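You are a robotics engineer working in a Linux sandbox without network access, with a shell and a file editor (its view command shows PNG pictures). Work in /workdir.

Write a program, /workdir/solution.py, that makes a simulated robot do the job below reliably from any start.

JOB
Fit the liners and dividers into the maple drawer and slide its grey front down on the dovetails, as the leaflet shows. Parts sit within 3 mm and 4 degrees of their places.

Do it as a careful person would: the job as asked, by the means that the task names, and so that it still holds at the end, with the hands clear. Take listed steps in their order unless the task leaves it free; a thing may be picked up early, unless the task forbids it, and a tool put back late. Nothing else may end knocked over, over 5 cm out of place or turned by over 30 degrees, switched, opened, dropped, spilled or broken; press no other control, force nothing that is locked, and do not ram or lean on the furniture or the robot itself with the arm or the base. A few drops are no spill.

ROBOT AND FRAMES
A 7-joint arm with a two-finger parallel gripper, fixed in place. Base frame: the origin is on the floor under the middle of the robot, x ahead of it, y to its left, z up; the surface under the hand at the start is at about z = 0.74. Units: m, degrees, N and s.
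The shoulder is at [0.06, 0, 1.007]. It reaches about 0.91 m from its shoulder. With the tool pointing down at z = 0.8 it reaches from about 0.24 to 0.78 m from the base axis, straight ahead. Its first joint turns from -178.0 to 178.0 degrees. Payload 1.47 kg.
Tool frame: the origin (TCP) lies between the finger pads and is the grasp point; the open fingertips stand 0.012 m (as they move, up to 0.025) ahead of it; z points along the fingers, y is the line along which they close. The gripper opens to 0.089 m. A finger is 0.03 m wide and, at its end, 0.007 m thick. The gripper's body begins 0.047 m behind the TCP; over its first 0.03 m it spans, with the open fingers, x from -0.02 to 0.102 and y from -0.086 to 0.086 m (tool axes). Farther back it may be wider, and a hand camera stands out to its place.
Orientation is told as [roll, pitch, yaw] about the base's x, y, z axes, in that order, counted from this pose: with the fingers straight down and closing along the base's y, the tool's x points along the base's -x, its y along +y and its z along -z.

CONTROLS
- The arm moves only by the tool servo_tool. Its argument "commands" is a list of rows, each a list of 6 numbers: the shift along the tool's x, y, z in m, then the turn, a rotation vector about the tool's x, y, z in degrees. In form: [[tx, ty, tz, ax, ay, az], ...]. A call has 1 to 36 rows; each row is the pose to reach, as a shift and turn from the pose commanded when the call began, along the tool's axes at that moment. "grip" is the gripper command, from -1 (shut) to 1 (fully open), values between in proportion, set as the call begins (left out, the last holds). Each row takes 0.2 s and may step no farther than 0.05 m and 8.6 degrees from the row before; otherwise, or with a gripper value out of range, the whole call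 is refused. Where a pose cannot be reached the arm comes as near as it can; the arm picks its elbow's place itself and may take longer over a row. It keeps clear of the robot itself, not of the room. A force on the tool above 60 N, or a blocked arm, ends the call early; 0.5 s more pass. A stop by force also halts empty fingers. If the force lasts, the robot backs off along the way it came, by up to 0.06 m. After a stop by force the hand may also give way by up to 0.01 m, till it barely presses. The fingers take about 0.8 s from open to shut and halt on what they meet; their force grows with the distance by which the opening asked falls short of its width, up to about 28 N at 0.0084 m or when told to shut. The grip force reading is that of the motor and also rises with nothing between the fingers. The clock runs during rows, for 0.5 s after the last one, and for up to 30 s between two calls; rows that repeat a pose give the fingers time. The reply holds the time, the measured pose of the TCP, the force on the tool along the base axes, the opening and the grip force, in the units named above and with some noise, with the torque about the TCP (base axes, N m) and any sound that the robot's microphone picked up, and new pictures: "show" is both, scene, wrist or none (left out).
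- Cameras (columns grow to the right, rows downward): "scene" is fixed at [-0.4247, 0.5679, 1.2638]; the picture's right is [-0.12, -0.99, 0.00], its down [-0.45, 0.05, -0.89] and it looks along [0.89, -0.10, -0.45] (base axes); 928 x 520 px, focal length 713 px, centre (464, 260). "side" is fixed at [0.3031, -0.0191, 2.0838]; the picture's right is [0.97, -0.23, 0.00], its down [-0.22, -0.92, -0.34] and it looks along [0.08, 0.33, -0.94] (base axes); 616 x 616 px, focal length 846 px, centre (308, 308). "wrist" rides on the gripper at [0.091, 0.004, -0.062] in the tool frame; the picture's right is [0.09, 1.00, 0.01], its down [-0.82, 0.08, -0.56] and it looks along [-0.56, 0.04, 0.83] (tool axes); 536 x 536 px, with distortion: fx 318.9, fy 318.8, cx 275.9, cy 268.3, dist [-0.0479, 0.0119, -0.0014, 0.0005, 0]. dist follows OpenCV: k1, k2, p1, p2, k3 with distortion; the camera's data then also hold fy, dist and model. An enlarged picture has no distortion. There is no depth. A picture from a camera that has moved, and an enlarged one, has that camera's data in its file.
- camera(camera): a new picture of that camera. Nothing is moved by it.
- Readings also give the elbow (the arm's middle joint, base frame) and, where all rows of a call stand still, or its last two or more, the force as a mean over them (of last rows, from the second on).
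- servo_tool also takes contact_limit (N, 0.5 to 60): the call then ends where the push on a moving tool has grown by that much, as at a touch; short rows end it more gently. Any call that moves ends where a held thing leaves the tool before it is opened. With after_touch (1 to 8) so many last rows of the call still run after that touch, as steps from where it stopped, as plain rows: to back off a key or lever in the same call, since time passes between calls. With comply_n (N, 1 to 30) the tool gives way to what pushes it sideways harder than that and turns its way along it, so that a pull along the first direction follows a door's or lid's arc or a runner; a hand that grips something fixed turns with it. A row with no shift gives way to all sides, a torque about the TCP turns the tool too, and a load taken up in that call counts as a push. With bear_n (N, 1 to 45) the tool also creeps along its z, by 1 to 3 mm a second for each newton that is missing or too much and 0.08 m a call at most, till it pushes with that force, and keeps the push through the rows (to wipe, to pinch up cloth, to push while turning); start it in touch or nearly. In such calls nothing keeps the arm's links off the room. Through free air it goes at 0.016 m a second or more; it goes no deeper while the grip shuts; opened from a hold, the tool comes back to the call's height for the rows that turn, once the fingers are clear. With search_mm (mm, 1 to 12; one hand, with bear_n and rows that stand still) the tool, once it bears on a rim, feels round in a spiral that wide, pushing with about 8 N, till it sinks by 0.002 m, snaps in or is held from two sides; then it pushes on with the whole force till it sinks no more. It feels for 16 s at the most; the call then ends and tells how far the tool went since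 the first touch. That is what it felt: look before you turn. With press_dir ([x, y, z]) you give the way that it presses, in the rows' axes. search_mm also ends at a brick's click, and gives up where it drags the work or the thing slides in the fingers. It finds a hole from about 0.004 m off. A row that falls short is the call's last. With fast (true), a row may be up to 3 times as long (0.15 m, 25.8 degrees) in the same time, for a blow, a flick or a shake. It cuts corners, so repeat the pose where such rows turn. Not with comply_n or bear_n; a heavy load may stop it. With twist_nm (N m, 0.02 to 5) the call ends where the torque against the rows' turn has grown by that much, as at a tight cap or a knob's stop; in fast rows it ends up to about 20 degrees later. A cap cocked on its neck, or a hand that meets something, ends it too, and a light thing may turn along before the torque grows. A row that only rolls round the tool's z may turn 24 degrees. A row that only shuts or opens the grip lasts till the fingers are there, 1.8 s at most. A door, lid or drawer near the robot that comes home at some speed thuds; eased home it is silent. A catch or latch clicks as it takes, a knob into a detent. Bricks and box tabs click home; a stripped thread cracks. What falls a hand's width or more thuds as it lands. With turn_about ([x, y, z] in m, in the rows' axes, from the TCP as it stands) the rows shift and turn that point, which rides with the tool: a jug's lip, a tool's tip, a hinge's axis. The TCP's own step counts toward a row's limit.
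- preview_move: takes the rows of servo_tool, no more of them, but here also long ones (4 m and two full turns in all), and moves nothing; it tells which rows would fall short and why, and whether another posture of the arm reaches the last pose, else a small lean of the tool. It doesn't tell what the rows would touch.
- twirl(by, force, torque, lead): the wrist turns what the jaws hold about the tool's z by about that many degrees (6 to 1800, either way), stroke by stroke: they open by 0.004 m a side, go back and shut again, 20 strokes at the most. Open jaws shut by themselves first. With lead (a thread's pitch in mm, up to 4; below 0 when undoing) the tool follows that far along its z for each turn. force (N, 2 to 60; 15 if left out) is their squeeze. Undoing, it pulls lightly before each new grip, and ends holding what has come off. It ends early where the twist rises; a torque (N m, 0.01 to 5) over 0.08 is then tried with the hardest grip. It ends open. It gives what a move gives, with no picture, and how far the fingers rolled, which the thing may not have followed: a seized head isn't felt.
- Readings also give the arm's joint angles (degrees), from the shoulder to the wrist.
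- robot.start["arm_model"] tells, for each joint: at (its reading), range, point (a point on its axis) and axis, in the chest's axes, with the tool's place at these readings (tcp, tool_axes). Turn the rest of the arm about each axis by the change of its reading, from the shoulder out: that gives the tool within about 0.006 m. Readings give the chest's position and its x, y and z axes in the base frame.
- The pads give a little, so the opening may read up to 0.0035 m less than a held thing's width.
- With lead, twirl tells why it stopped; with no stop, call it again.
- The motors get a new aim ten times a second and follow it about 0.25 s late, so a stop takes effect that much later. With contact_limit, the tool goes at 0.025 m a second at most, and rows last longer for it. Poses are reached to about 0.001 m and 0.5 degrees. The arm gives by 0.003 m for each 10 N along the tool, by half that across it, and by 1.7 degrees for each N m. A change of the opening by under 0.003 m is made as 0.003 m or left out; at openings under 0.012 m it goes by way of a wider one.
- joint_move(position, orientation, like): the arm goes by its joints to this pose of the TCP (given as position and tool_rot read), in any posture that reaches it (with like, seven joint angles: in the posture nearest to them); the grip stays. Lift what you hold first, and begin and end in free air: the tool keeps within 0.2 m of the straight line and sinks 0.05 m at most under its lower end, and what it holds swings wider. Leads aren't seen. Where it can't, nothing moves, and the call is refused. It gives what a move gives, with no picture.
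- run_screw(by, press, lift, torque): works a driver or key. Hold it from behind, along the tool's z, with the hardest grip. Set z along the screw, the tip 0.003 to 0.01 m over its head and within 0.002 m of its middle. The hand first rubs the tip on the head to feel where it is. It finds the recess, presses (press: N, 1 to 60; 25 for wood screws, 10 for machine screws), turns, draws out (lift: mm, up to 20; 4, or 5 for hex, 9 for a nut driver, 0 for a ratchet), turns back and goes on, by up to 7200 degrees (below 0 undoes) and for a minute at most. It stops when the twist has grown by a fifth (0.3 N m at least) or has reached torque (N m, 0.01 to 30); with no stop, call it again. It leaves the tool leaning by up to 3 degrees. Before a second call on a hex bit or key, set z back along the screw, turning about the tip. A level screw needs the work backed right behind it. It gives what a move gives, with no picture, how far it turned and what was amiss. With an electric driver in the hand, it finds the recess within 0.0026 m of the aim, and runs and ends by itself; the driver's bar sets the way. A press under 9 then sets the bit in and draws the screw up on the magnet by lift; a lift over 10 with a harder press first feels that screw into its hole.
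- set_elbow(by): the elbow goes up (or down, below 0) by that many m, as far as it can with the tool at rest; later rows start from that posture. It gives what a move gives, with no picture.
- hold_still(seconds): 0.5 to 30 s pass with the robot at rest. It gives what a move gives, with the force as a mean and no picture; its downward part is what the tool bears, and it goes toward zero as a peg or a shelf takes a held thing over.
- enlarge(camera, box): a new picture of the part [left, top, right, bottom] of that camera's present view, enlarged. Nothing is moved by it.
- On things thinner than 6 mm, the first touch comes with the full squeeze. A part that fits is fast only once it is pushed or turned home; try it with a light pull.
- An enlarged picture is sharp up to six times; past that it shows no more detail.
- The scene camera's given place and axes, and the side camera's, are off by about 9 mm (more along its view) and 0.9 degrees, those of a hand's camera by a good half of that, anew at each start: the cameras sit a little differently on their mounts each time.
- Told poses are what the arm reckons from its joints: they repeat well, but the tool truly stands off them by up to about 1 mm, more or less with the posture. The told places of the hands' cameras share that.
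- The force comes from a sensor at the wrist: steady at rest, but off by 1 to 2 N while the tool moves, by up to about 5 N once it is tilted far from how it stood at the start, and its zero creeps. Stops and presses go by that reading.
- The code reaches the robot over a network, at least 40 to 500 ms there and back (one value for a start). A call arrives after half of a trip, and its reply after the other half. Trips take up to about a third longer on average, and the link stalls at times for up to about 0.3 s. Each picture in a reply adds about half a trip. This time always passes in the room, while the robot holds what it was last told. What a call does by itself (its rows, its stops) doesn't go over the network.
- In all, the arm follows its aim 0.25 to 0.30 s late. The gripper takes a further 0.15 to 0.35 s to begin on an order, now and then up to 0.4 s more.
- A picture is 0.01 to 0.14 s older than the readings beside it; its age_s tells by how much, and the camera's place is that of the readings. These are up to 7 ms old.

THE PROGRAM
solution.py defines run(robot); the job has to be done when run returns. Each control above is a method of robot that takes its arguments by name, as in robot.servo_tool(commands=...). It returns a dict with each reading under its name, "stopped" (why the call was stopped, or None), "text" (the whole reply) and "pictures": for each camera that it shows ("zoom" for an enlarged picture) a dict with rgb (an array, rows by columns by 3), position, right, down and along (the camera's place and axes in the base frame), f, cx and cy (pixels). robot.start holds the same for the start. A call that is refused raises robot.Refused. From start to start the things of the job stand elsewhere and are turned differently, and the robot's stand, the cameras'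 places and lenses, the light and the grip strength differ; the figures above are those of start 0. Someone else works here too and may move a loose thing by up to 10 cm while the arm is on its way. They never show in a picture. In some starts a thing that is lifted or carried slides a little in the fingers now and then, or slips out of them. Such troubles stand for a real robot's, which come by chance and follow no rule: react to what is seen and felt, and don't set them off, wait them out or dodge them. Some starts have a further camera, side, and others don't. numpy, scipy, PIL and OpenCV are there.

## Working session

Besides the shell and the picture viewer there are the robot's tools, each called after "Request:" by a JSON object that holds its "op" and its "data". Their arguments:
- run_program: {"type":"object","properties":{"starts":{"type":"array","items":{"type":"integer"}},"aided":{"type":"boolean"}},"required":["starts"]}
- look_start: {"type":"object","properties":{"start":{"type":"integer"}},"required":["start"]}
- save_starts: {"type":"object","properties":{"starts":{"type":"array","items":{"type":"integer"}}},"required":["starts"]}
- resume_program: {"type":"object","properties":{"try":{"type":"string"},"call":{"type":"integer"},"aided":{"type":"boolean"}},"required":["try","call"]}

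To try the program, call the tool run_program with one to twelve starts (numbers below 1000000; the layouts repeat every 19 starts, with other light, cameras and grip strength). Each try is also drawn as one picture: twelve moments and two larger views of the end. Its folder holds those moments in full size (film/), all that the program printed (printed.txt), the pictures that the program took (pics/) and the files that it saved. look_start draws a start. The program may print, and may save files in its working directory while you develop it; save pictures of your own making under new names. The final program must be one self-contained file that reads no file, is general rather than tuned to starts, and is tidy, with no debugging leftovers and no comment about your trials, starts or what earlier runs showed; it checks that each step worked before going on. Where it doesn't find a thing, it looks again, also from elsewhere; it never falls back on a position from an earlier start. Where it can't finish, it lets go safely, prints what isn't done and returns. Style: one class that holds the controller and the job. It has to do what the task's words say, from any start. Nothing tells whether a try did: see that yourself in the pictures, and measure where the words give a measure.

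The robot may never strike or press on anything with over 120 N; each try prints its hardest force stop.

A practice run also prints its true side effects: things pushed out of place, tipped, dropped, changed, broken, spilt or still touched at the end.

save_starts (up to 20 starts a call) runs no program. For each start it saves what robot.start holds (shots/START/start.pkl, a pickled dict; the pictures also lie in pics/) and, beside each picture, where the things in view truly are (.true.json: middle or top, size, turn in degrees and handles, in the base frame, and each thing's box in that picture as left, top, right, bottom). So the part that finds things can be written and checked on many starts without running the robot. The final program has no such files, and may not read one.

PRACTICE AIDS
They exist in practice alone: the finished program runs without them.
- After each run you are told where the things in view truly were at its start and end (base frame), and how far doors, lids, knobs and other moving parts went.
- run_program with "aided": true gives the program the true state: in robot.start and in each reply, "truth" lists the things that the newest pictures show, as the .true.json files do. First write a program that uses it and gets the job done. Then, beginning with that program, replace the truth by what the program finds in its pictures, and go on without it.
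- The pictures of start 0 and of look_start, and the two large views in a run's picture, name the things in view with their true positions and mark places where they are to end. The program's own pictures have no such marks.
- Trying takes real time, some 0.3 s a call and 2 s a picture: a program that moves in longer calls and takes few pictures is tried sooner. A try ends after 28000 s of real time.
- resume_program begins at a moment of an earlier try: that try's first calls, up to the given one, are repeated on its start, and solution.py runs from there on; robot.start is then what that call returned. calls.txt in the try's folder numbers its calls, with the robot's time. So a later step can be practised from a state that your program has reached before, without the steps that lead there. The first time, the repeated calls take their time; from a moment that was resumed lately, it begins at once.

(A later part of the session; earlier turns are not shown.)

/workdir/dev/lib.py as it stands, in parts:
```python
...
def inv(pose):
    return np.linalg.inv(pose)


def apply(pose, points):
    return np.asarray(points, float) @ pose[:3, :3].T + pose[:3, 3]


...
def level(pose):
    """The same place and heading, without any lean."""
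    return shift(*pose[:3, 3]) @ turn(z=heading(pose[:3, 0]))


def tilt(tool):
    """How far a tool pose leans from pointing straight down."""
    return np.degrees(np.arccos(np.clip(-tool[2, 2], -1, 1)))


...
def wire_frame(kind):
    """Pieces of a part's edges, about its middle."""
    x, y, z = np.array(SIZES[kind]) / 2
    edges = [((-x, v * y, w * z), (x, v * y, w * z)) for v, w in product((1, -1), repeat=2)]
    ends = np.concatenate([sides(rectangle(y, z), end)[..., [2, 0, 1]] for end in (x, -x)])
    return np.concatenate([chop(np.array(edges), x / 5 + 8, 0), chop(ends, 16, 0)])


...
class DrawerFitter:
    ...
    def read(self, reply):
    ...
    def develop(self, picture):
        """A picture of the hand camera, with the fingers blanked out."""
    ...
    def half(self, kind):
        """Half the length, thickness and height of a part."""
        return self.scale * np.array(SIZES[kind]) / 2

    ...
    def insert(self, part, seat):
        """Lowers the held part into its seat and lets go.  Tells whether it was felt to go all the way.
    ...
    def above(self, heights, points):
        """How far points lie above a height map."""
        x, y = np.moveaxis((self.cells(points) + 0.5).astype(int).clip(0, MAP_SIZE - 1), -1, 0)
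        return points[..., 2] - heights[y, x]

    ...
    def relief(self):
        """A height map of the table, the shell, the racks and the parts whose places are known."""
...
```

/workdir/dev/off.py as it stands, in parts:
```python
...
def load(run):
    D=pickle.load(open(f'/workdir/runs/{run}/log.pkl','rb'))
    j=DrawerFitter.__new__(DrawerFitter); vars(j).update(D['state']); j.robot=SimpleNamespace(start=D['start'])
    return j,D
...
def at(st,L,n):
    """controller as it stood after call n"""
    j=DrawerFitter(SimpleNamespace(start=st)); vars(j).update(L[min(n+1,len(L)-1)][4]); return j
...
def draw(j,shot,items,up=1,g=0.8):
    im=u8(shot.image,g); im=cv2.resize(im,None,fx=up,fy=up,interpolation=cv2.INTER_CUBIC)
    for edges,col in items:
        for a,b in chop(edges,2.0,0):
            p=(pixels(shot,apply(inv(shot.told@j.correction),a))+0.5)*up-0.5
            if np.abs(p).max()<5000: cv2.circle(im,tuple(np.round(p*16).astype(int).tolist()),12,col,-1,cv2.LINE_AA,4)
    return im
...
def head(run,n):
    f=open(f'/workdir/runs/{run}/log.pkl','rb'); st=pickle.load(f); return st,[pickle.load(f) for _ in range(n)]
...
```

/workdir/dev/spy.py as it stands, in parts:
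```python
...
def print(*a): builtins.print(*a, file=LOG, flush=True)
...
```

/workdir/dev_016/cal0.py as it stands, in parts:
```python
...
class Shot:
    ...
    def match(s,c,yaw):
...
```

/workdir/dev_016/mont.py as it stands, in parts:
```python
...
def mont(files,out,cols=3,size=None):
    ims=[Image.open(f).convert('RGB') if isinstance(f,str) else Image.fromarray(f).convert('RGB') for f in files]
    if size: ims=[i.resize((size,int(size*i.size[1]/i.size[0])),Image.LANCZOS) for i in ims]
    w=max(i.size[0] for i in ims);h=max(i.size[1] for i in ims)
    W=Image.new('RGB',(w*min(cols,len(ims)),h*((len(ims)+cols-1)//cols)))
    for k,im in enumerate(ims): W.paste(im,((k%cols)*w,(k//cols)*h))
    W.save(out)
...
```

Request:
{"op": "run_program", "data": {"starts": [0,7,1,2,5,6,8,9,10,11,12,14], "aided": true}}

```text
start 0: the program ran to its end; ended at 2695 s after 1136 calls; force stops 0; side effects: none; picture: runs/019_start0/film.png
truly, at the start (base frame, m): open drawer shell middle [0.403, 0.441, 0.772], turned -40.0 degrees; grey drawer front middle [0.19, 0.721, 0.798], turned -139.0 degrees; side liner middle [0.595, 0.251, 0.771], turned -139.0 degrees; end liner middle [0.255, 0.645, 0.771], turned 41.0 degrees; side liner middle [0.307, 0.585, 0.771], turned -139.0 degrees; end liner middle [0.577, 0.29, 0.771], turned -139.0 degrees; long divider middle [0.543, 0.311, 0.771], turned 41.0 degrees; long divider middle [0.229, 0.675, 0.771], turned -139.0 degrees; long divider middle [0.621, 0.221, 0.771], turned -139.0 degrees; cross divider middle [0.281, 0.615, 0.771], turned -139.0 degrees; short divider middle [0.558, 0.101, 0.771], turned 41.0 degrees; short divider middle [0.616, 0.152, 0.771], turned 38.0 degrees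; short divider middle [0.685, 0.211, 0.771], turned 41.0 degrees; short divider middle [0.749, 0.266, 0.771], turned 41.0 degrees; drawer leaflet middle [0.631, 0.621, 0.873], turned -45.0 degrees; black lead plug middle [0.724, 0.08, 0.746], turned -66.0 degrees
truly, at the end (base frame, m): open drawer shell middle [0.403, 0.44, 0.772], turned -40.0 degrees; grey drawer front middle [0.19, 0.721, 0.798], turned -139.0 degrees; side liner middle [0.317, 0.518, 0.775], turned -130.0 degrees; end liner middle [0.255, 0.645, 0.771], turned 41.0 degrees; side liner middle [0.297, 0.577, 0.767], turned -134.0 degrees; end liner middle [0.577, 0.29, 0.771], turned -139.0 degrees; long divider middle [0.543, 0.311, 0.771], turned 41.0 degrees; long divider middle [0.229, 0.675, 0.771], turned -139.0 degrees; long divider middle [0.621, 0.221, 0.771], turned -139.0 degrees; cross divider middle [0.278, 0.617, 0.771], turned -139.0 degrees; short divider middle [0.558, 0.101, 0.771], turned 41.0 degrees; short divider middle [0.616, 0.152, 0.771], turned 38.0 degrees; short divider middle [0.685, 0.211, 0.771], turned 41.0 degrees; short divider middle [0.749, 0.266, 0.771], turned 41.0 degrees; drawer leaflet middle [0.631, 0.621, 0.873], turned -45.0 degrees
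END 1136 2695.3 1

start 7: the program ran to its end; ended at 2082 s after 917 calls; force stops 0; side effects: none; picture: runs/019_start7/film.png
truly, at the start (base frame, m): open drawer shell middle [0.484, 0.008, 0.779], turned -111.0 degrees; grey drawer front middle [0.538, 0.369, 0.805], turned 171.0 degrees; side liner middle [0.51, 0.198, 0.778], turned -9.0 degrees; end liner middle [0.523, 0.274, 0.778], turned -9.0 degrees; side liner middle [0.516, 0.236, 0.778], turned -9.0 degrees; end liner middle [0.529, 0.311, 0.778], turned -9.0 degrees; long divider middle [0.451, -0.165, 0.778], turned -9.0 degrees; long divider middle [0.445, -0.202, 0.778], turned -9.0 degrees; long divider middle [0.439, -0.24, 0.778], turned -9.0 degrees; cross divider middle [0.433, -0.278, 0.778], turned -9.0 degrees; short divider middle [0.305, -0.305, 0.778], turned -9.0 degrees; short divider middle [0.385, -0.318, 0.778], turned -9.0 degrees; short divider middle [0.465, -0.331, 0.778], turned -9.0 degrees; short divider middle [0.539, -0.344, 0.778], turned -10.0 degrees; black lead middle [0.315, -0.459, 0.751]; black lead plug middle [0.43, -0.438, 0.755], turned -94.0 degrees
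truly, at the end (base frame, m): open drawer shell middle [0.485, -0.009, 0.779], turned -105.0 degrees; grey drawer front middle [0.352, 0.027, 0.799], turned -105.0 degrees; side liner middle [0.519, 0.098, 0.782], turned -15.0 degrees; end liner middle [0.391, 0.017, 0.782], turned -105.0 degrees; side liner middle [0.46, -0.119, 0.782], turned -15.0 degrees; end liner middle [0.588, -0.036, 0.782], turned 75.0 degrees; long divider middle [0.49, -0.01, 0.782], turned -15.0 degrees; long divider middle [0.475, -0.064, 0.782], turned -15.0 degrees; long divider middle [0.504, 0.044, 0.782], turned -15.0 degrees; cross divider middle [0.537, -0.023, 0.782], turned 75.0 degrees; short divider middle [0.42, -0.078, 0.782], turned -105.0 degrees; short divider middle [0.482, -0.037, 0.782], turned 74.0 degrees; short divider middle [0.45, 0.03, 0.782], turned 75.0 degrees; short divider middle [0.512, 0.071, 0.782], turned 75.0 degrees; drawer leaflet middle [0.732, -0.153, 0.881], turned -97.0 degrees; black lead plug middle [0.43, -0.438, 0.755], turned -94.0 degrees
END 917 2081.9 13

start 1: the program ran to its end; ended at 3028 s after 1421 calls; force stops 0; side effects: none; picture: runs/019_start1/film.png
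truly, at the start (base frame, m): open drawer shell middle [0.387, 0.347, 0.764], turned -61.0 degrees; grey drawer front middle [0.184, 0.631, 0.789], turned -143.0 degrees; side liner middle [0.286, 0.497, 0.763], turned 37.0 degrees; end liner middle [0.241, 0.556, 0.763], turned 37.0 degrees; side liner middle [0.263, 0.527, 0.763], turned 37.0 degrees; end liner middle [0.219, 0.586, 0.763], turned 37.0 degrees; long divider middle [0.578, 0.112, 0.763], turned 37.0 degrees; long divider middle [0.533, 0.171, 0.763], turned 37.0 degrees; long divider middle [0.556, 0.141, 0.763], turned 37.0 degrees; cross divider middle [0.511, 0.2, 0.763], turned 37.0 degrees; short divider middle [0.512, 0.004, 0.763], turned 37.0 degrees; short divider middle [0.575, 0.051, 0.763], turned 37.0 degrees; short divider middle [0.638, 0.099, 0.763], turned 37.0 degrees; short divider middle [0.7, 0.146, 0.763], turned 37.0 degrees; drawer leaflet middle [0.6, 0.517, 0.867], turned -59.0 degrees
truly, at the end (base frame, m): open drawer shell middle [0.406, 0.32, 0.764], turned -56.0 degrees; grey drawer front middle [0.296, 0.246, 0.783], turned -56.0 degrees; side liner middle [0.349, 0.413, 0.767], turned -146.0 degrees; end liner middle [0.327, 0.267, 0.767], turned -56.0 degrees; side liner middle [0.471, 0.232, 0.767], turned 34.0 degrees; end liner middle [0.492, 0.378, 0.767], turned 124.0 degrees; long divider middle [0.441, 0.277, 0.767], turned 34.0 degrees; long divider middle [0.38, 0.368, 0.767], turned 34.0 degrees; long divider middle [0.41, 0.322, 0.767], turned 34.0 degrees; cross divider middle [0.45, 0.349, 0.767], turned 124.0 degrees; short divider middle [0.415, 0.228, 0.767], turned -56.0 degrees; short divider middle [0.425, 0.3, 0.767], turned 124.0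 degrees; short divider middle [0.355, 0.318, 0.767], turned 124.0 degrees; short divider middle [0.364, 0.391, 0.767], turned 124.0 degrees; drawer leaflet middle [0.6, 0.517, 0.867], turned -59.0 degrees; black lead plug middle [0.675, -0.027, 0.74], turned -67.0 degrees
END 1421 3027.7 13

start 2: the program ran to its end; ended at 13246 s after 5927 calls; force stops 0; side effects: w end liner1 was dropped, not set down; picture: runs/019_start2/film.png
truly, at the start (base frame, m): open drawer shell middle [0.36, 0.17, 0.763], turned 17.0 degrees; grey drawer front middle [0.326, 0.522, 0.788], turned -168.0 degrees; side liner middle [0.361, 0.354, 0.762], turned 12.0 degrees; end liner middle [0.345, 0.428, 0.762], turned 12.0 degrees; side liner middle [0.338, 0.465, 0.762], turned 12.0 degrees; end liner middle [0.353, 0.391, 0.762], turned 12.0 degrees; long divider middle [0.436, -0.008, 0.762], turned 12.0 degrees; long divider middle [0.444, -0.045, 0.762], turned 12.0 degrees; long divider middle [0.452, -0.082, 0.762], turned 12.0 degrees; cross divider middle [0.459, -0.118, 0.762], turned 12.0 degrees; short divider middle [0.352, -0.189, 0.762], turned 12.0 degrees; short divider middle [0.43, -0.173, 0.762], turned 12.0 degrees; short divider middle [0.508, -0.156, 0.762], turned 12.0 degrees; short divider middle [0.587, -0.14, 0.762], turned 12.0 degrees; black lead plug middle [0.556, -0.262, 0.739], turned -83.0 degrees; black lead middle [0.418, -0.306, 0.735]
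truly, at the end (base frame, m): open drawer shell middle [0.363, 0.163, 0.763], turned 17.0 degrees; grey drawer front middle [0.326, 0.522, 0.788], turned -168.0 degrees; side liner middle [0.256, 0.135, 0.766], turned -73.0 degrees; end liner middle [0.345, 0.428, 0.762], turned 12.0 degrees; side liner middle [0.468, 0.199, 0.766], turned 107.0 degrees; end liner middle [0.389, 0.08, 0.766], turned 17.0 degrees; long divider middle [0.436, -0.008, 0.762], turned 12.0 degrees; long divider middle [0.444, -0.045, 0.762], turned 12.0 degrees; long divider middle [0.452, -0.082, 0.762], turned 12.0 degrees; cross divider middle [0.459, -0.118, 0.762], turned 12.0 degrees; short divider middle [0.352, -0.189, 0.762], turned 12.0 degrees; short divider middle [0.43, -0.173, 0.762], turned 12.0 degrees; short divider middle [0.508, -0.156, 0.762], turned 12.0 degrees; short divider middle [0.587, -0.14, 0.762], turned 12.0 degrees; drawer leaflet middle [0.677, 0.192, 0.865], turned -77.0 degrees
END 5927 13245.7 2

start 5: the program ran to its end; ended at 1349 s after 635 calls; force stops 0; side effects: none; picture: runs/019_start5/film.png
truly, at the start (base frame, m): open drawer shell middle [0.416, 0.03, 0.773], turned -84.0 degrees; grey drawer front middle [0.413, 0.393, 0.797], turned -172.0 degrees; side liner middle [0.436, 0.225, 0.772], turned 8.0 degrees; end liner middle [0.426, 0.299, 0.772], turned 8.0 degrees; side liner middle [0.431, 0.262, 0.772], turned 8.0 degrees; end liner middle [0.421, 0.336, 0.772], turned 8.0 degrees; long divider middle [0.485, -0.143, 0.772], turned 8.0 degrees; long divider middle [0.49, -0.18, 0.772], turned 8.0 degrees; long divider middle [0.495, -0.217, 0.772], turned 8.0 degrees; cross divider middle [0.5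, -0.254, 0.772], turned 8.0 degrees; short divider middle [0.389, -0.316, 0.772], turned 8.0 degrees; short divider middle [0.468, -0.305, 0.772], turned 8.0 degrees; short divider middle [0.546, -0.295, 0.772], turned 8.0 degrees; short divider middle [0.618, -0.285, 0.772], turned 7.0 degrees; drawer leaflet middle [0.704, 0.107, 0.875], turned -79.0 degrees
truly, at the end (base frame, m): open drawer shell middle [0.415, 0.03, 0.773], turned -84.0 degrees; grey drawer front middle [0.283, 0.016, 0.792], turned -84.0 degrees; side liner middle [0.431, -0.079, 0.775], turned 6.0 degrees; end liner middle [0.321, 0.019, 0.775], turned -84.0 degrees; side liner middle [0.408, 0.139, 0.775], turned -174.0 degrees; end liner middle [0.518, 0.04, 0.775], turned 96.0 degrees; long divider middle [0.426, -0.025, 0.775], turned 6.0 degrees; long divider middle [0.415, 0.084, 0.775], turned 6.0 degrees; long divider middle [0.42, 0.03, 0.775], turned 6.0 degrees; cross divider middle [0.468, 0.034, 0.775], turned -84.0 degrees; short divider middle [0.38, -0.057, 0.775], turned 96.0 degrees; short divider middle [0.423, 0.002, 0.775], turned -85.0 degrees; short divider middle [0.37, 0.051, 0.775], turned 96.0 degrees; short divider middle [0.412, 0.111, 0.775], turned 97.0 degrees; drawer leaflet middle [0.704, 0.107, 0.875], turned -79.0 degrees
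END 635 1349.1 13

start 6: the program ran to its end; ended at 4129 s after 1613 calls; force stops 0; side effects: none; picture: runs/019_start6/film.png
truly, at the start (base frame, m): open drawer shell middle [0.412, -0.026, 0.771], turned 174.0 degrees; grey drawer front middle [0.504, 0.334, 0.796], turned 169.0 degrees; side liner middle [0.469, 0.161, 0.77], turned -11.0 degrees; end liner middle [0.492, 0.275, 0.77], turned -11.0 degrees; side liner middle [0.484, 0.237, 0.77], turned 169.0 degrees; end liner middle [0.374, -0.311, 0.77], turned -11.0 degrees; long divider middle [0.397, -0.197, 0.77], turned -11.0 degrees; long divider middle [0.389, -0.235, 0.77], turned -11.0 degrees; long divider middle [0.382, -0.273, 0.77], turned -11.0 degrees; cross divider middle [0.477, 0.199, 0.77], turned 169.0 degrees; short divider middle [0.244, -0.334, 0.77], turned -11.0 degrees; short divider middle [0.324, -0.35, 0.77], turned -11.0 degrees; short divider middle [0.405, -0.367, 0.77], turned -11.0 degrees; short divider middle [0.497, -0.385, 0.77], turned -13.0 degrees; black lead plug middle [0.325, -0.417, 0.745], turned -79.0 degrees; black lead plug middle [0.337, -0.507, 0.745], turned -99.0 degrees
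truly, at the end (base frame, m): open drawer shell middle [0.43, -0.042, 0.771], turned 172.0 degrees; grey drawer front middle [0.504, 0.334, 0.796], turned 169.0 degrees; side liner middle [0.542, -0.064, 0.773], turned 82.0 degrees; end liner middle [0.492, 0.275, 0.77], turned -11.0 degrees; side liner middle [0.316, -0.029, 0.773], turned -98.0 degrees; end liner middle [0.439, 0.016, 0.754], turned -6.0 degrees; long divider middle [0.397, -0.197, 0.77], turned -11.0 degrees; long divider middle [0.389, -0.235, 0.77], turned -11.0 degrees; long divider middle [0.382, -0.273, 0.77], turned -11.0 degrees; cross divider middle [0.477, 0.199, 0.77], turned 169.0 degrees; short divider middle [0.244, -0.334, 0.77], turned -11.0 degrees; short divider middle [0.324, -0.35, 0.77], turned -11.0 degrees; short divider middle [0.405, -0.367, 0.77], turned -11.0 degrees; short divider middle [0.497, -0.385, 0.77], turned -13.0 degrees; drawer leaflet middle [0.683, -0.173, 0.872], turned -106.0 degrees
END 1613 4128.7 2

start 8: the program ran to its end; ended at 6293 s after 2636 calls; force stops 2, the hardest at 74 N; side effects: none; picture: runs/019_start8/film.png
truly, at the start (base frame, m): open drawer shell middle [0.339, 0.402, 0.778], turned 50.0 degrees; grey drawer front middle [0.181, 0.737, 0.798], turned 38.0 degrees; side liner middle [0.235, 0.539, 0.778], turned 38.0 degrees; end liner middle [0.188, 0.599, 0.778], turned 38.0 degrees; side liner middle [0.165, 0.629, 0.778], turned 38.0 degrees; end liner middle [0.212, 0.569, 0.778], turned 38.0 degrees; long divider middle [0.461, 0.248, 0.778], turned 38.0 degrees; long divider middle [0.485, 0.218, 0.778], turned 38.0 degrees; long divider middle [0.508, 0.188, 0.778], turned 38.0 degrees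; cross divider middle [0.531, 0.158, 0.778], turned 38.0 degrees; short divider middle [0.465, 0.047, 0.778], turned 38.0 degrees; short divider middle [0.529, 0.096, 0.778], turned 38.0 degrees; short divider middle [0.599, 0.151, 0.778], turned 38.0 degrees; short divider middle [0.656, 0.195, 0.778], turned 38.0 degrees; drawer leaflet middle [0.541, 0.592, 0.881], turned -54.0 degrees
truly, at the end (base frame, m): open drawer shell middle [0.338, 0.401, 0.778], turned 50.0 degrees; grey drawer front middle [0.181, 0.737, 0.798], turned 38.0 degrees; side liner middle [0.263, 0.319, 0.781], turned -40.0 degrees; end liner middle [0.258, 0.469, 0.781], turned -130.0 degrees; side liner middle [0.407, 0.489, 0.781], turned 140.0 degrees; end liner middle [0.413, 0.339, 0.781], turned 50.0 degrees; long divider middle [0.3, 0.362, 0.781], turned 140.0 degrees; long divider middle [0.476, 0.311, 0.8], turned 134.0 degrees; long divider middle [0.51, 0.185, 0.778], turned 38.0 degrees; cross divider middle [0.531, 0.157, 0.778], turned 38.0 degrees; short divider middle [0.465, 0.047, 0.778], turned 38.0 degrees; short divider middle [0.521, 0.09, 0.778], turned 37.0 degrees; short divider middle [0.615, 0.156, 0.777], turned 38.0 degrees; short divider middle [0.656, 0.195, 0.778], turned 38.0 degrees; drawer leaflet middle [0.541, 0.592, 0.881], turned -54.0 degrees; black lead plug middle [0.654, 0.009, 0.754], turned -84.0 degrees
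END 2636 6293.2 5

start 9: the program ran to its end; ended at 1963 s after 855 calls; force stops 0; side effects: none; picture: runs/019_start9/film.png
truly, at the start (base frame, m): open drawer shell middle [0.453, 0.035, 0.767], turned 87.0 degrees; grey drawer front middle [0.474, 0.384, 0.793], turned -180.0 degrees; side liner middle [0.474, 0.324, 0.766], turned 0.0 degrees; end liner middle [0.475, -0.157, 0.766], turned 0.0 degrees; side liner middle [0.474, 0.245, 0.766], turned 0.0 degrees; end liner middle [0.476, -0.276, 0.766], turned -180.0 degrees; long divider middle [0.474, 0.205, 0.766], turned 0.0 degrees; long divider middle [0.476, -0.197, 0.766], turned 0.0 degrees; long divider middle [0.474, 0.284, 0.766], turned 0.0 degrees; cross divider middle [0.476, -0.236, 0.766], turned -180.0 degrees; short divider middle [0.351, -0.325, 0.766], turned 0.0 degrees; short divider middle [0.435, -0.325, 0.766], turned 0.0 degrees; short divider middle [0.518, -0.325, 0.766], turned 0.0 degrees; short divider middle [0.602, -0.325, 0.766], turned 0.0 degrees; black lead plug middle [0.456, -0.44, 0.741], turned -61.0 degrees; black lead middle [0.389, -0.533, 0.738]
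truly, at the end (base frame, m): open drawer shell middle [0.453, 0.034, 0.767], turned 87.0 degrees; grey drawer front middle [0.595, 0.027, 0.787], turned 87.0 degrees; side liner middle [0.455, 0.151, 0.77], turned 177.0 degrees; end liner middle [0.554, 0.028, 0.77], turned 87.0 degrees; side liner middle [0.442, -0.082, 0.77], turned -3.0 degrees; end liner middle [0.343, 0.04, 0.77], turned -93.0 degrees; long divider middle [0.453, 0.092, 0.77], turned 177.0 degrees; long divider middle [0.449, 0.034, 0.77], turned 177.0 degrees; long divider middle [0.446, -0.024, 0.77], turned 177.0 degrees; cross divider middle [0.398, 0.037, 0.77], turned -93.0 degrees; short divider middle [0.506, 0.118, 0.77], turned 87.0 degrees; short divider middle [0.451, 0.063, 0.77], turned 87.0 degrees; short divider middle [0.499, 0.002, 0.77], turned 87.0 degrees; short divider middle [0.444, -0.052, 0.77], turned -94.0 degrees; drawer leaflet middle [0.734, -0.036, 0.868], turned -84.0 degrees
END 855 1962.1 13

start 10: the program ran to its end; ended at 2546 s after 1196 calls; force stops 0; side effects: none; picture: runs/019_start10/film.png
truly, at the start (base frame, m): open drawer shell middle [0.447, 0.253, 0.778], turned 98.0 degrees; grey drawer front middle [0.436, 0.597, 0.803], turned -167.0 degrees; side liner middle [0.476, 0.426, 0.777], turned 13.0 degrees; end liner middle [0.468, 0.464, 0.777], turned 13.0 degrees; side liner middle [0.56, 0.07, 0.777], turned -167.0 degrees; end liner middle [0.587, -0.043, 0.777], turned -167.0 degrees; long divider middle [0.459, 0.502, 0.777], turned -167.0 degrees; long divider middle [0.45, 0.539, 0.777], turned -167.0 degrees; long divider middle [0.578, -0.005, 0.777], turned 13.0 degrees; cross divider middle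 [0.569, 0.033, 0.777], turned 13.0 degrees; short divider middle [0.479, -0.118, 0.777], turned 13.0 degrees; short divider middle [0.555, -0.099, 0.777], turned 12.0 degrees; short divider middle [0.639, -0.08, 0.777], turned 13.0 degrees; short divider middle [0.719, -0.061, 0.777], turned 13.0 degrees
truly, at the end (base frame, m): open drawer shell middle [0.448, 0.252, 0.778], turned 98.0 degrees; grey drawer front middle [0.585, 0.271, 0.798], turned 98.0 degrees; side liner middle [0.461, 0.138, 0.781], turned 8.0 degrees; end liner middle [0.546, 0.265, 0.781], turned 98.0 degrees; side liner middle [0.428, 0.364, 0.781], turned -172.0 degrees; end liner middle [0.342, 0.236, 0.781], turned -82.0 degrees; long divider middle [0.453, 0.194, 0.781], turned -172.0 degrees; long divider middle [0.437, 0.307, 0.781], turned -172.0 degrees; long divider middle [0.445, 0.251, 0.781], turned -172.0 degrees; cross divider middle [0.395, 0.244, 0.781], turned -82.0 degrees; short divider middle [0.482, 0.342, 0.781], turned 99.0 degrees; short divider middle [0.441, 0.278, 0.781], turned 98.0 degrees; short divider middle [0.499, 0.229, 0.781], turned 99.0 degrees; short divider middle [0.457, 0.166, 0.781], turned 98.0 degrees; drawer leaflet middle [0.767, 0.308, 0.879], turned -76.0 degrees
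END 1196 2546.2 13

start 11: the program ran to its end; ended at 1594 s after 734 calls; force stops 0; side effects: w short3 was dropped, not set down; picture: runs/019_start11/film.png
truly, at the start (base frame, m): open drawer shell middle [0.348, 0.308, 0.76], turned -46.0 degrees; grey drawer front middle [0.179, 0.591, 0.784], turned -143.0 degrees; side liner middle [0.281, 0.458, 0.759], turned 37.0 degrees; end liner middle [0.259, 0.487, 0.759], turned -143.0 degrees; side liner middle [0.531, 0.132, 0.759], turned -143.0 degrees; end liner middle [0.508, 0.162, 0.759], turned -143.0 degrees; long divider middle [0.236, 0.517, 0.759], turned 37.0 degrees; long divider middle [0.575, 0.074, 0.759], turned 37.0 degrees; long divider middle [0.553, 0.103, 0.759], turned 37.0 degrees; cross divider middle [0.214, 0.546, 0.759], turned -143.0 degrees; short divider middle [0.515, -0.03, 0.759], turned 37.0 degrees; short divider middle [0.573, 0.013, 0.759], turned 37.0 degrees; short divider middle [0.635, 0.061, 0.759], turned 37.0 degrees; short divider middle [0.698, 0.109, 0.759], turned 37.0 degrees; drawer leaflet middle [0.583, 0.457, 0.863], turned -52.0 degrees
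truly, at the end (base frame, m): open drawer shell middle [0.343, 0.305, 0.76], turned -44.0 degrees; grey drawer front middle [0.179, 0.591, 0.784], turned -143.0 degrees; side liner middle [0.424, 0.231, 0.763], turned 46.0 degrees; end liner middle [0.415, 0.378, 0.763], turned 136.0 degrees; side liner middle [0.268, 0.383, 0.763], turned -134.0 degrees; end liner middle [0.277, 0.236, 0.763], turned -44.0 degrees; long divider middle [0.385, 0.269, 0.763], turned 46.0 degrees; long divider middle [0.346, 0.307, 0.763], turned 46.0 degrees; long divider middle [0.307, 0.344, 0.763], turned 46.0 degrees; cross divider middle [0.38, 0.341, 0.763], turned -44.0 degrees; short divider middle [0.515, -0.03, 0.759], turned 37.0 degrees; short divider middle [0.573, 0.013, 0.759], turned 37.0 degrees; short divider middle [0.635, 0.061, 0.759], turned 37.0 degrees; short divider middle [0.279, 0.353, 0.79], turned 88.0 degrees; drawer leaflet middle [0.583, 0.457, 0.863], turned -52.0 degrees; black lead plug middle [0.707, -0.026, 0.736], turned -62.0 degrees
END 734 1594.0 8

start 12: the program ran to its end; ended at 7073 s after 2813 calls; force stops 1, the hardest at 60 N; side effects: none; picture: runs/019_start12/film.png
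truly, at the start (base frame, m): open drawer shell middle [0.399, 0.118, 0.766], turned -77.0 degrees; grey drawer front middle [0.33, 0.482, 0.793], turned -166.0 degrees; side liner middle [0.374, 0.307, 0.765], turned 14.0 degrees; end liner middle [0.364, 0.346, 0.765], turned -166.0 degrees; side liner middle [0.355, 0.384, 0.765], turned -166.0 degrees; end liner middle [0.345, 0.423, 0.765], turned 14.0 degrees; long divider middle [0.463, -0.043, 0.765], turned 14.0 degrees; long divider middle [0.473, -0.081, 0.765], turned 14.0 degrees; long divider middle [0.482, -0.12, 0.765], turned 14.0 degrees; cross divider middle [0.492, -0.158, 0.765], turned 14.0 degrees; short divider middle [0.382, -0.238, 0.765], turned 14.0 degrees; short divider middle [0.464, -0.217, 0.765], turned 14.0 degrees; short divider middle [0.546, -0.196, 0.765], turned 14.0 degrees; short divider middle [0.628, -0.175, 0.765], turned 14.0 degrees; drawer leaflet middle [0.69, 0.129, 0.867], turned -81.0 degrees
truly, at the end (base frame, m): open drawer shell middle [0.405, 0.105, 0.766], turned -76.0 degrees; grey drawer front middle [0.33, 0.482, 0.793], turned -166.0 degrees; side liner middle [0.409, 0.27, 0.739], turned 14.0 degrees; end liner middle [0.364, 0.346, 0.765], turned -166.0 degrees; side liner middle [0.382, 0.22, 0.769], turned -166.0 degrees; end liner middle [0.345, 0.423, 0.765], turned 14.0 degrees; long divider middle [0.463, -0.043, 0.765], turned 14.0 degrees; long divider middle [0.473, -0.081, 0.765], turned 14.0 degrees; long divider middle [0.482, -0.12, 0.765], turned 14.0 degrees; cross divider middle [0.472, -0.164, 0.765], turned 14.0 degrees; short divider middle [0.382, -0.238, 0.765], turned 14.0 degrees; short divider middle [0.464, -0.217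, 0.765], turned 14.0 degrees; short divider middle [0.546, -0.196, 0.765], turned 14.0 degrees; short divider middle [0.628, -0.175, 0.765], turned 14.0 degrees; black lead plug middle [0.535, -0.321, 0.74], turned -88.0 degrees; black lead middle [0.453, -0.388, 0.737]
END 2813 7072.7 1

start 14: the program ran to its end; ended at 1648 s after 653 calls; force stops 0; side effects: none; picture: runs/019_start14/film.png
truly, at the start (base frame, m): open drawer shell middle [0.488, 0.245, 0.765], turned -76.0 degrees; grey drawer front middle [0.423, 0.606, 0.789], turned -168.0 degrees; side liner middle [0.562, -0.032, 0.764], turned 12.0 degrees; end liner middle [0.459, 0.44, 0.764], turned 12.0 degrees; side liner middle [0.436, 0.55, 0.764], turned 12.0 degrees; end liner middle [0.554, 0.004, 0.764], turned 12.0 degrees; long divider middle [0.444, 0.513, 0.764], turned 12.0 degrees; long divider middle [0.546, 0.041, 0.764], turned 12.0 degrees; long divider middle [0.538, 0.077, 0.764], turned 12.0 degrees; cross divider middle [0.451, 0.477, 0.764], turned 12.0 degrees; short divider middle [0.456, -0.103, 0.764], turned 12.0 degrees; short divider middle [0.534, -0.086, 0.764], turned 12.0 degrees; short divider middle [0.611, -0.069, 0.764], turned 12.0 degrees; short divider middle [0.689, -0.052, 0.764], turned 12.0 degrees; drawer leaflet middle [0.752, 0.333, 0.867], turned -81.0 degrees
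truly, at the end (base frame, m): open drawer shell middle [0.488, 0.245, 0.765], turned -76.0 degrees; grey drawer front middle [0.357, 0.213, 0.784], turned -76.0 degrees; side liner middle [0.465, 0.353, 0.767], turned -166.0 degrees; end liner middle [0.589, 0.27, 0.767], turned 104.0 degrees; side liner middle [0.518, 0.139, 0.767], turned 14.0 degrees; end liner middle [0.395, 0.221, 0.767], turned -76.0 degrees; long divider middle [0.491, 0.246, 0.767], turned 14.0 degrees; long divider middle [0.505, 0.192, 0.767], turned 14.0 degrees; long divider middle [0.478, 0.299, 0.767], turned 14.0 degrees; cross divider middle [0.538, 0.258, 0.767], turned 104.0 degrees; short divider middle [0.464, 0.154, 0.767], turned -76.0 degrees; short divider middle [0.498, 0.219, 0.767], turned 104.0 degrees; short divider middle [0.438, 0.261, 0.767], turned 104.0 degrees; short divider middle [0.472, 0.326, 0.767], turned 104.0 degrees; drawer leaflet middle [0.752, 0.333, 0.867], turned -81.0 degrees
END 653 1647.0 13
```

```bash
cd /workdir/runs; cat > /tmp/g.sh <<'E'
grep -E "DROP|SETBACK|Stopped|examine|approach|nudge|clasp" /workdir/runs/$1/log.txt | python3 -c "
import sys,re
out=[]
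for l in sys.stdin:
    l=re.sub(r'-?\d+\.\d*(?=[^\[]*\])',lambda m:str(round(float(m.group()))),l); l=re.sub(r'\s+',' ',l).replace('[ ','[').replace(' ]',']').strip()
    if l.startswith('examine'):
        m=re.match(r'examine (\S+) \[(\S+ \S+ \S+).*call (\d+)',l); l='ex %s(%s)#%s'%m.groups() if float(m.group(1))>0.55 else '.'
    if l.startswith('SETBACK'): l='SB '+l[8:30]+'#'+l.split()[-1]
    if l.startswith('approach'): l=re.sub(r'\[.*\] call ','#',l)
    out.append(l)
print('; '.join(out)[:${2:-700}])"
E
for s in 0 2 6 8 11 12; do echo "--- $s"; bash /tmp/g.sh 019_start$s 800; done
```

```text
--- 0
DROP 1 side liner start call 85; SB it slipped out of the #85; ex 0.79(-4 170 -23)#121; nudge 169 0 0 call 121; ex 0.78(-11 170 -28)#156; nudge 19 0 180 call 156; ex 0.72(2 174 -29)#191; nudge -11 0 0 call 191; ex 0.72(2 175 -28)#226; nudge -161 0 0 call 226; SB a side liner lies wher#233; ex 0.78(-20 169 -28)#270; nudge 169 0 0 call 270; ex 0.73(-19 169 -28)#305; nudge 139 0 0 call 305; ex 0.76(-19 170 -28)#340; nudge 19 0 180 call 340; ex 0.75(3 178 -29)#373; nudge -161 0 0 call 373; SB a side liner lies wher#382; ex 0.75(-20 171 -28)#419; nudge 169 0 0 call 419; ex 0.7(-19 171 -28)#454; nudge -161 0 0 call 454; ex 0.77(-20 170 -28)#489; nudge 19 0 180 call 489; ex 0.72(3 177 -29)#524; nudge -161 0 0 call 524; SB a side liner lies wher#533; ex 0.72(-20 171 -28)#570; nudge 169 0 0 call 57
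--- 2
DROP 2 end liner seat call 121; SB it slipped out of the #121; .; ex 0.56(107 53 8)#164; ex 0.56(-35 323 -14)#190; .; .; ex 0.6(-19 -90 -20)#258; .; ex 0.61(-19 -86 -18)#334; .; .; .; .; nudge 18 32 90 call 433; ex 0.64(-19 -90 -22)#464; ex 0.59(-19 -90 -22)#489; ex 0.65(-18 -90 -22)#527; nudge 18 34 180 call 527; ex 0.59(-19 -89 -20)#562; ex 0.59(-15 -89 -21)#575; ex 0.6(-15 -89 -20)#601; ex 0.62(-19 -90 -21)#627; ex 0.6(-19 -89 -21)#652; .; .; .; .; .; .; nudge 18 34 180 call 835; .; ex 0.6(-27 -122 -23)#931; ex 0.58(-15 -122 -25)#956; ex 0.6(-20 -122 -20)#981; .; .; ex 0.58(190 35 -27)#1038; .; .; .; .; .; SB a end liner lies where#1187; .; .; .; .; ex 0.62(-30 99 -16)#1336; .; .; .; .; .; .; nudge -72 4 270 call 1492; ex 0.58(-34 103 -17)#1526; .; ex 0.56(-14 -102 -36)#1557; ex 0.6(-33
--- 6
DROP 2 end liner seat call 127; SB it slipped out of the #127; .; .; .; .; .; ex 0.59(-34 93 -18)#286; ex 0.6(-36 96 -19)#298; ex 0.58(-34 82 -21)#337; ex 0.58(-33 90 -21)#362; .; .; approach 22 15 6 10 short 0.0 #444; SB it slipped out of the #450; SB it did not sit down in#516; ex 0.57(-34 104 -21)#553; .; ex 0.59(-34 103 -21)#591; ex 0.61(-34 103 -20)#616; .; .; ex 0.59(-34 102 -21)#679; .; .; .; .; REFUSED run/run/assemble/retrieve/hunt/examine/views/go_to_see/swing joint_move it found no way there; nothing moved; REFUSED run/run/assemble/retrieve/hunt/examine/views/go_to_see/swing joint_move it found no way there; nothing moved; REFUSED run/run/assemble/retrieve/hunt/examine/views/go_to_see/swing joint_move it found no way there; nothing moved; REFUSED run/run/assemble/retrieve/hunt/e
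--- 8
DROP 1 side liner seat call 110; SB it slipped out of the #110; .; .; .; REFUSED run/run/assemble/retrieve/hunt/examine/views/go_to_see/swing joint_move it found no way there; nothing moved; REFUSED run/run/assemble/retrieve/hunt/examine/views/go_to_see/swing joint_move it found no way there; nothing moved; REFUSED run/run/assemble/retrieve/hunt/examine/views/go_to_see/swing joint_move it found no way there; nothing moved; .; .; .; REFUSED run/run/assemble/retrieve/hunt/examine/views/go_to_see/swing joint_move it found no way there; nothing moved; REFUSED run/run/assemble/retrieve/hunt/examine/views/go_to_see/swing joint_move it found no way there; nothing moved; REFUSED run/run/assemble/retrieve/hunt/examine/views/go_to_see/swing joint_move it found no way there; nothing moved; .; REFUSED
--- 11
DROP 6 long divider start call 224; SB it slipped out of the #224; ex 0.67(9 191 -29)#259; approach 28 60 20 46 short 0.0 #264; approach 45 45 36 9 short -0.0 #284; clasp 0.0 9.131482500210925; SB the fingers did not ge#288; ex 0.78(51 -143 4)#324; approach 26 45 36 46 short -0.0 #329; approach 45 45 36 9 short 0.0 #348; DROP 8 short divider seat call 445; SB it did not sit down in#484; ex 0.57(48 -369 -42)#520; .; .; .; ex 0.79(180 -126 5)#589; SB a short divider lies w#589; ex 0.79(180 -125 5)#612; SB a short divider lies w#612; ex 0.77(180 -126 5)#634; SB a short divider lies w#634; ex 0.77(179 -127 2)#659; SB a short divider lies w#659; ex 0.76(179 -129 2)#684; SB a short divider lies w#684; ex 0.79(175 -126 -6)#708; SB a short divider lies w#708; ex 0.75(179 -129 3)#733; SB a short di
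--- 12
SB it slipped out of the #89; ex 0.74(-2 147 -29)#124; nudge 76 6 90 call 124; ex 0.66(2 159 -38)#158; nudge 76 0 0 call 158; ex 0.61(6 157 -37)#192; ex 0.6(6 159 -35)#216; ex 0.59(6 157 -37)#240; ex 0.62(6 157 -38)#252; ex 0.57(5 157 -38)#276; ex 0.56(6 157 -37)#288; .; ex 0.6(6 157 -37)#325; .; .; .; .; nudge 106 0 90 call 472; ex 0.6(-23 106 -21)#506; ex 0.59(-23 106 -21)#530; ex 0.57(-23 105 -21)#554; ex 0.57(-24 110 -18)#578; ex 0.57(-23 106 -21)#602; .; ex 0.57(-13 -139 -4)#639; ex 0.59(-27 -140 -26)#652; .; .; .; .; .; nudge -44 20 0 call 799; SB a side liner lies wher#805; ex 0.7(5 153 -39)#847; nudge 46 0 0 call 847; ex 0.77(17 154 -39)#881; nudge 76 0 0 call 881; ex 0.59(17 153 -39)#915; ex 0.58(18 153 -37)#928; ex 0.61(17 152 -39)#953; ex 0.56(17 154 -38)#978; .; ex 0.61(17 153 
```

```bash
cd /workdir/runs; for d in 013_* 014_* 015_* 016_* 017_* 019_*; do [ -f $d/log.txt ] && awk -v d=$d '/^==/{k=$2; from=$0; sub(/.*from/,"",from)} /DROP/{drop=1} /SETBACK.*slipped/{ if(!drop){ s=$0; sub(/.*fingers/,"",s); gsub(/\.[0-9]*/,"",s); gsub(/\.[0-9]*/,"",from); print d,k,from,"->",s}; drop=0} /SETBACK/{drop=0}' $d/log.txt; done | sed 's/  */ /g' | grep -v ^014; ls -d 013_* | wc -l
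```

```text
015_start25 end [ -7 -281 0 -0] -> 33 269
015_start30 end [ 9 195 0 179] -> 47 336
016_start12 front [ -5 355 55 179 ] t 997 -> [ 0 355 106 ] 1015 call 412
016_start13 long [ 24 -240 -0 179] t 508 -> [ 25 -240 147] 529 call 235
016_start16 front [ 1 372 54 179] t 865 -> [ -8 180 158] 887 call 394
016_start3 side [ 20 277 -0 -0] t 218 -> [-14 92 65] 269 call 113
016_start3 end [ 14 -320 -0 179] t 516 -> [ 14 -320 37] 534 call 234
016_start3 long [ 15 -242 -0 -0] t 859 -> [ 16 -243 48] 877 call 386
016_start3 short [ -26 -368 -1 -0] t 1188 -> [ 19 -145 147] 1215 call 538
016_start4 short [ -46 -352 0 -0] t 631 -> [ 0 -69 148 ] 653 call 295
017_start13 long [ 24 -318 0 -0 ] t 459 -> [ 29 -252 152] 482 call 210
017_start32 front [ 35 325 53 179] t 1066 -> [ 35 326 148] 1086 call 442
017_start34 short [ 22 -324 -0 0] t 965 -> [ 22 -324 124] 987 call 457
019_start10 end [ 50 199 0 -0] t 1186 -> [ 50 199 147] 1207 call 537
019_start10 short [ -0 -369 -0 -2 ] t 2030 -> [ 0 -369 148] 2049 call 916
019_start12 side [ -7 189 0 0] t 182 -> [ 22 87 149] 206 call 89
019_start6 end [ -6 -281 0 -0] t 271 -> [ 13 -280 77] 1169 call 450
019_start8 long [ -23 -239 -0 -0 ] t 5589 -> [ -9 -134 147] 5612 call 2327
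12
```

```bash
cd /workdir; cat dev/hunts.py; cat > dev/v_sec.py <<'E'
import sys; sys.path.insert(0,'/workdir/dev')
from off import *
import lib; lib.print=lambda *a: None
ims=[]
for a in sys.argv[1:]:
    run,n=a.split(':'); n=int(n); st,L=head(run,n+2); j=at(st,L,n); j.robot.n=0
    k=max(i for i in range(n) if L[i][1]=='enlarge'); j.read(L[k-1][3]); shot=j.develop(L[k][3]['pictures']['zoom'])
    p=[p for p in j.parts if p.astray][0]; M=j.last_seen
    im=draw(j,shot,[(apply(M,wire_frame(p.kind)*j.scale),(0,255,0))]); ims.append(cv2.resize(im,(420,420)))
    H=j.relief(); F=level(M); sec=np.full((420,420,3),255,np.uint8); z0=j.shell[2,3]-70
    px=lambda y,z:(int(210+y*3),int(420-(z-z0)*3))
    for x,col in ((0,(0,0,0)),(77,(255,0,0)),(-77,(0,0,255))):
        for y in np.arange(-70,70,0.33):
            q=apply(F,[x,y,0]); cv2.circle(sec,px(y,q[2]-j.above(H,q)),1,col)
    hx,hy,hz=j.half(p.kind)
    for x in (-hx,hx):
        q=apply(inv(F)@M,[(x,-hy,-hz),(x,hy,-hz),(x,hy,hz),(x,-hy,hz)]); cv2.polylines(sec,[np.array([px(a[1],a[2]+M[2,3]) for a in q])],True,(0,160,0))
    ims.append(sec); del L
mont(ims,'/workdir/pics/m.png',4)
E
python3 dev/v_sec.py 019_start0:121 019_start0:156 019_start12:124 019_start12:158
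```

```text
"""extracts every hunt/examine view set of runs into /workdir/hunts"""
import sys,os; sys.path.insert(0,'/workdir/dev')
from off import *
os.makedirs('/workdir/hunts',exist_ok=True)
for run in sys.argv[1:]:
    st,L=load2(run); groups=[]; truths={}
    for n,(t,c,k,r,s) in enumerate(L):
        if r and r.get('pictures') and 'hunt' in t:
            kind='near' if 'examine' in t else 'far'
            if not groups or groups[-1][0]!=kind or len(groups[-1][1])==8 or n-groups[-1][1][-1]>8: groups.append((kind,[]))
            groups[-1][1].append(n)
    for kind,ns in groups:
        j=at(st,L,ns[0]); i=[p.astray for p in j.parts].index(True); p=j.parts[i]
        known=[j.place(q)[:3,3]-[0,0,24] for q in j.parts if q.kind==p.kind and q is not p]
        T=[t for n in range(ns[0],len(L)) if L[n][3] for t in L[n][3].get('truth',[]) if p.kind in t['name'] and min([np.linalg.norm(1000*np.array(t['centre'])-q) for q in known]+[99])>12]
        S=[pic(st,L,n) for n in ns]
        for s in S: s.image=s.image.astype(np.float16)
        s0=dict(st); s0['pictures']={'wrist':st['pictures']['wrist']}
        pickle.dump(dict(start=s0,state=L[ns[0]][4],i=i,truth=T[0] if T else None,shots=S,kind=kind),open(f'/workdir/hunts/{run[:3]}_{run[9:]}_{ns[-1]+1:04d}_{kind}.pkl','wb'))
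    del L
```

View /workdir/pics/m.png

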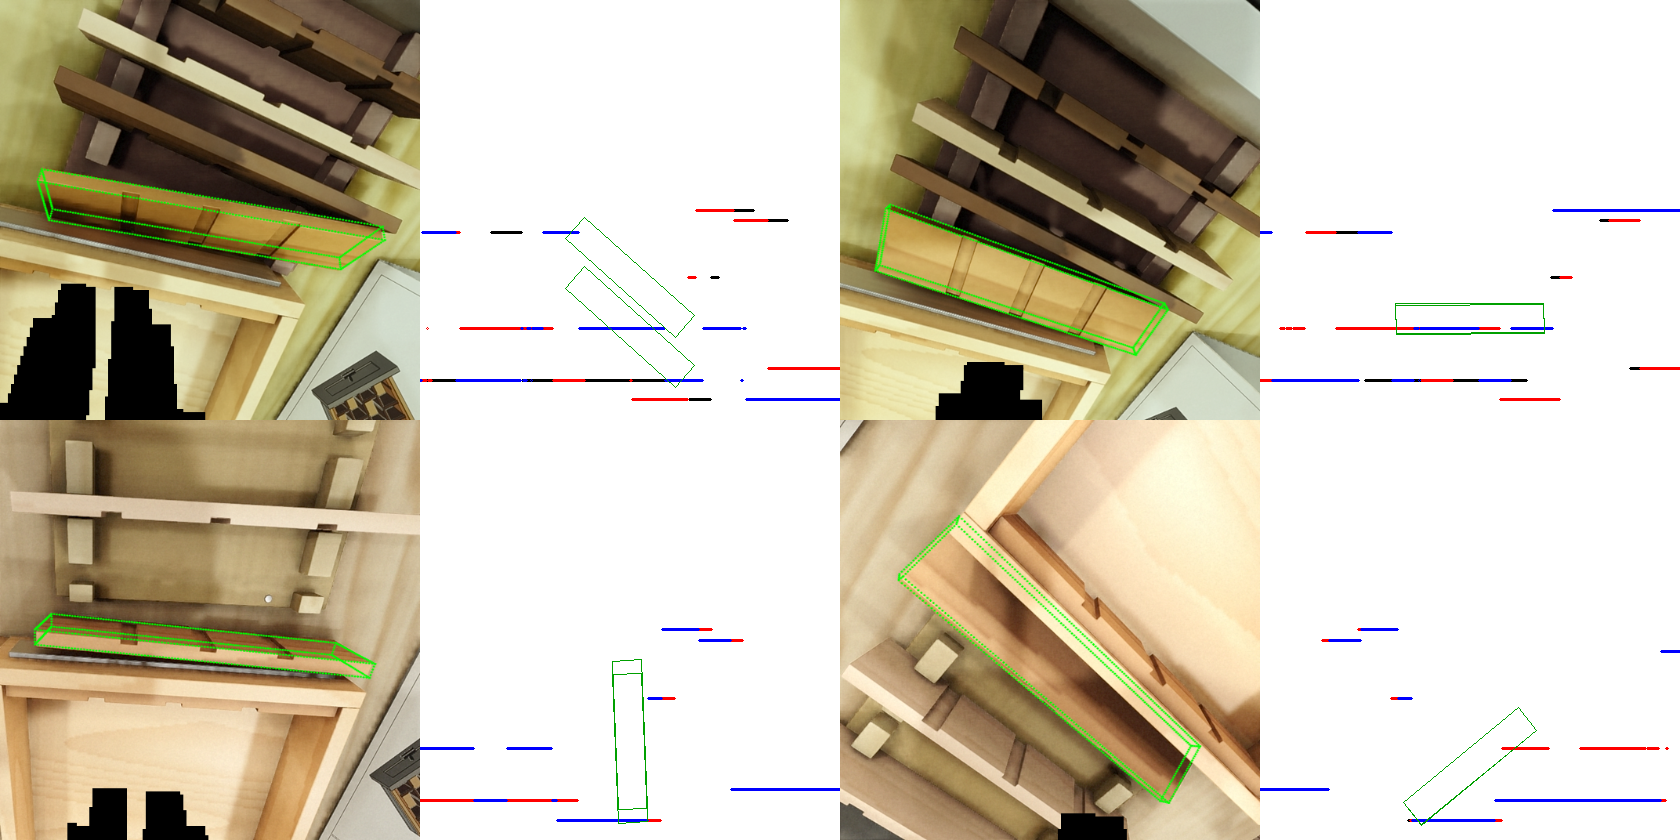

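```bash
cd /workdir; cat > /tmp/fs.py <<'E'
import sys; sys.path.insert(0,'/workdir/dev')
from off import *
for run in sys.argv[1:]:
    f=open(f'/workdir/runs/{run}/log.pkl','rb'); st=pickle.load(f); n=0; prev=None
    while True:
        try: t,c,k,r,s=pickle.load(f)
        except Exception: break
        if r and r.get('stopped') and ('limit' in r['stopped'] or 'block' in r['stopped']):
            B=inv(s['bench']); print(run,n,t[17:],len(k.get('commands',[])),'from',apply(B,s['aim'][:3,3]).round(),'to',apply(B,1000*np.array(r['position'])).round(),'tilt',round(tilt(s['aim'])),'held',s['held'] is not None,r['joint angles'],r['stopped'][:70])
        n+=1
E
python3 /tmp/fs.py 019_start8 019_start12; sed -i 's/grep -E "DROP/grep -v REFUSED \/workdir\/runs\/$1\/log.txt | grep -E "DROP/; s/clasp" \/workdir\/runs\/$1\/log.txt/clasp"/' /tmp/g.sh; bash /tmp/g.sh 019_start8 5000 | sed 's/ \.;//g' | cut -c1-1900
```

```text
019_start8 1747 inspect/watch_shell/views/go_to_see/swing 0 from [  1. 281. 147.] to [ 12. 224. 156.] tilt 45 held False [83.3, 16.9, -3.8, 106.1, -35.2, 38.3, -96.1] the force on the tool passed its limit at 74 N (the readings are from 
019_start8 1748 inspect/watch_shell/views/go_to_see/swing 0 from [ 12. 224. 156.] to [-22. 223. 158.] tilt 32 held False [79.2, 12.5, 1.2, 110.4, -25.5, 38.7, -89.0] the force on the tool passed its limit at 68 N (the readings are from 
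019_start12 888 retrieve/nudge/move/rows 9 from [ 17. 154.   1.] to [ 19. 162.   2.] tilt 0 held False [34.9, 13.6, 4.7, 132.6, -1.9, 34.1, 131.0] stopped in row 5: the force on the tool passed its limit at 60 N (the 
DROP 1 side liner seat call 110; SB it slipped out of the #110; ex 0.66(85 25 -40)#310; approach 15 75 6 47 short 0.0 #315; clasp 25.5 47.31791984409855; SB the fingers did not ge#319; ex 0.59(82 24 -16)#368; ex 0.57(149 105 -26)#387; ex 0.65(83 22 -18)#412; nudge -158 8 90 call 412; ex 0.56(149 104 -28)#440; ex 0.66(63 21 -31)#453; nudge 172 0 0 call 453; ex 0.63(63 21 -30)#484; ex 0.57(149 105 -24)#509; ex 0.64(64 17 -30)#522; ex 0.6(62 19 -25)#546; ex 0.65(63 18 -33)#570; ex 0.65(63 18 -33)#594; nudge -128 0 0 call 594; ex 0.62(64 18 -30)#625; ex 0.64(62 21 -31)#656; ex 0.57(149 105 -25)#662; ex 0.63(64 17 -34)#687; ex 0.66(64 18 -33)#712; nudge 142 0 180 call 712; SB a side liner lies wher#718; ex 0.59(62 20 -26)#754; ex 0.63(64 17 -33)#778; ex 0.64(64 18 -31)#810; ex 0.65(63 21 -34)#841; ex 0.65(64 17 -34)#865; nudge -158 0 90 call 865; ex 0.61(48 15 -36)#897; ex 0.59(149 105 -27)#903; ex 0.62(48 17 -38)#928; ex 0.63(48 17 -39)#959; ex 0.62(48 17 -38)#983; ex 0.63(48 17 -38)#1008; ex 0.61(49 14 -38)#1033; ex 0.62(212 389 -20)#1042; ex 0.57(49 16 -39)#1105; ex 0.59(15 374 -37)#1117; nudge -128 0 0 call 1254; ex 0.59(49 14 -38)#1288; ex 0.56(80 24 -12)#1294; ex 0.64(48 17 -38)#1319; ex 0.64(48 18 -38)#1331; ex 0.61(49 14 -38)#1355; ex 0.63(47 17 -38)#1379; ex 0.63(48 17 -38)#1404; ex 0.64(47 17 -38)#1416; ex 0.6(48 14 -38)#1453; nudge 172 0 0 call 1612; ex 0.63(40 12 -37)#1646; ex 0.62(40 12 -37)#1671; ex 0.65(40 16 -37)#1684; ex 0.62(40 12 -37)#1708; ex 0.68(39 16 -38)#1721; approach 14 75 6 47 short 3.1 #1726; approach 45 45 36 9 short 45.7 #1745; SB something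 lay in the f#1746; ex 0.63(-23 241 -24)#1797; ex 0.58(149 105 -26)#1878; ex 0.64(32 184 10)#1891; ex 0.63(-23 242 -23)#1941; approach 41 45 36 47 short -0.0 #2119; approach 45 45 36 9 short 0.0 #2139; SB it slipped out of the #2327; ex 0.77(-19 -162 -36)#2362; approach 23 60 6 47 short 0.0 #2367; approach 1
```

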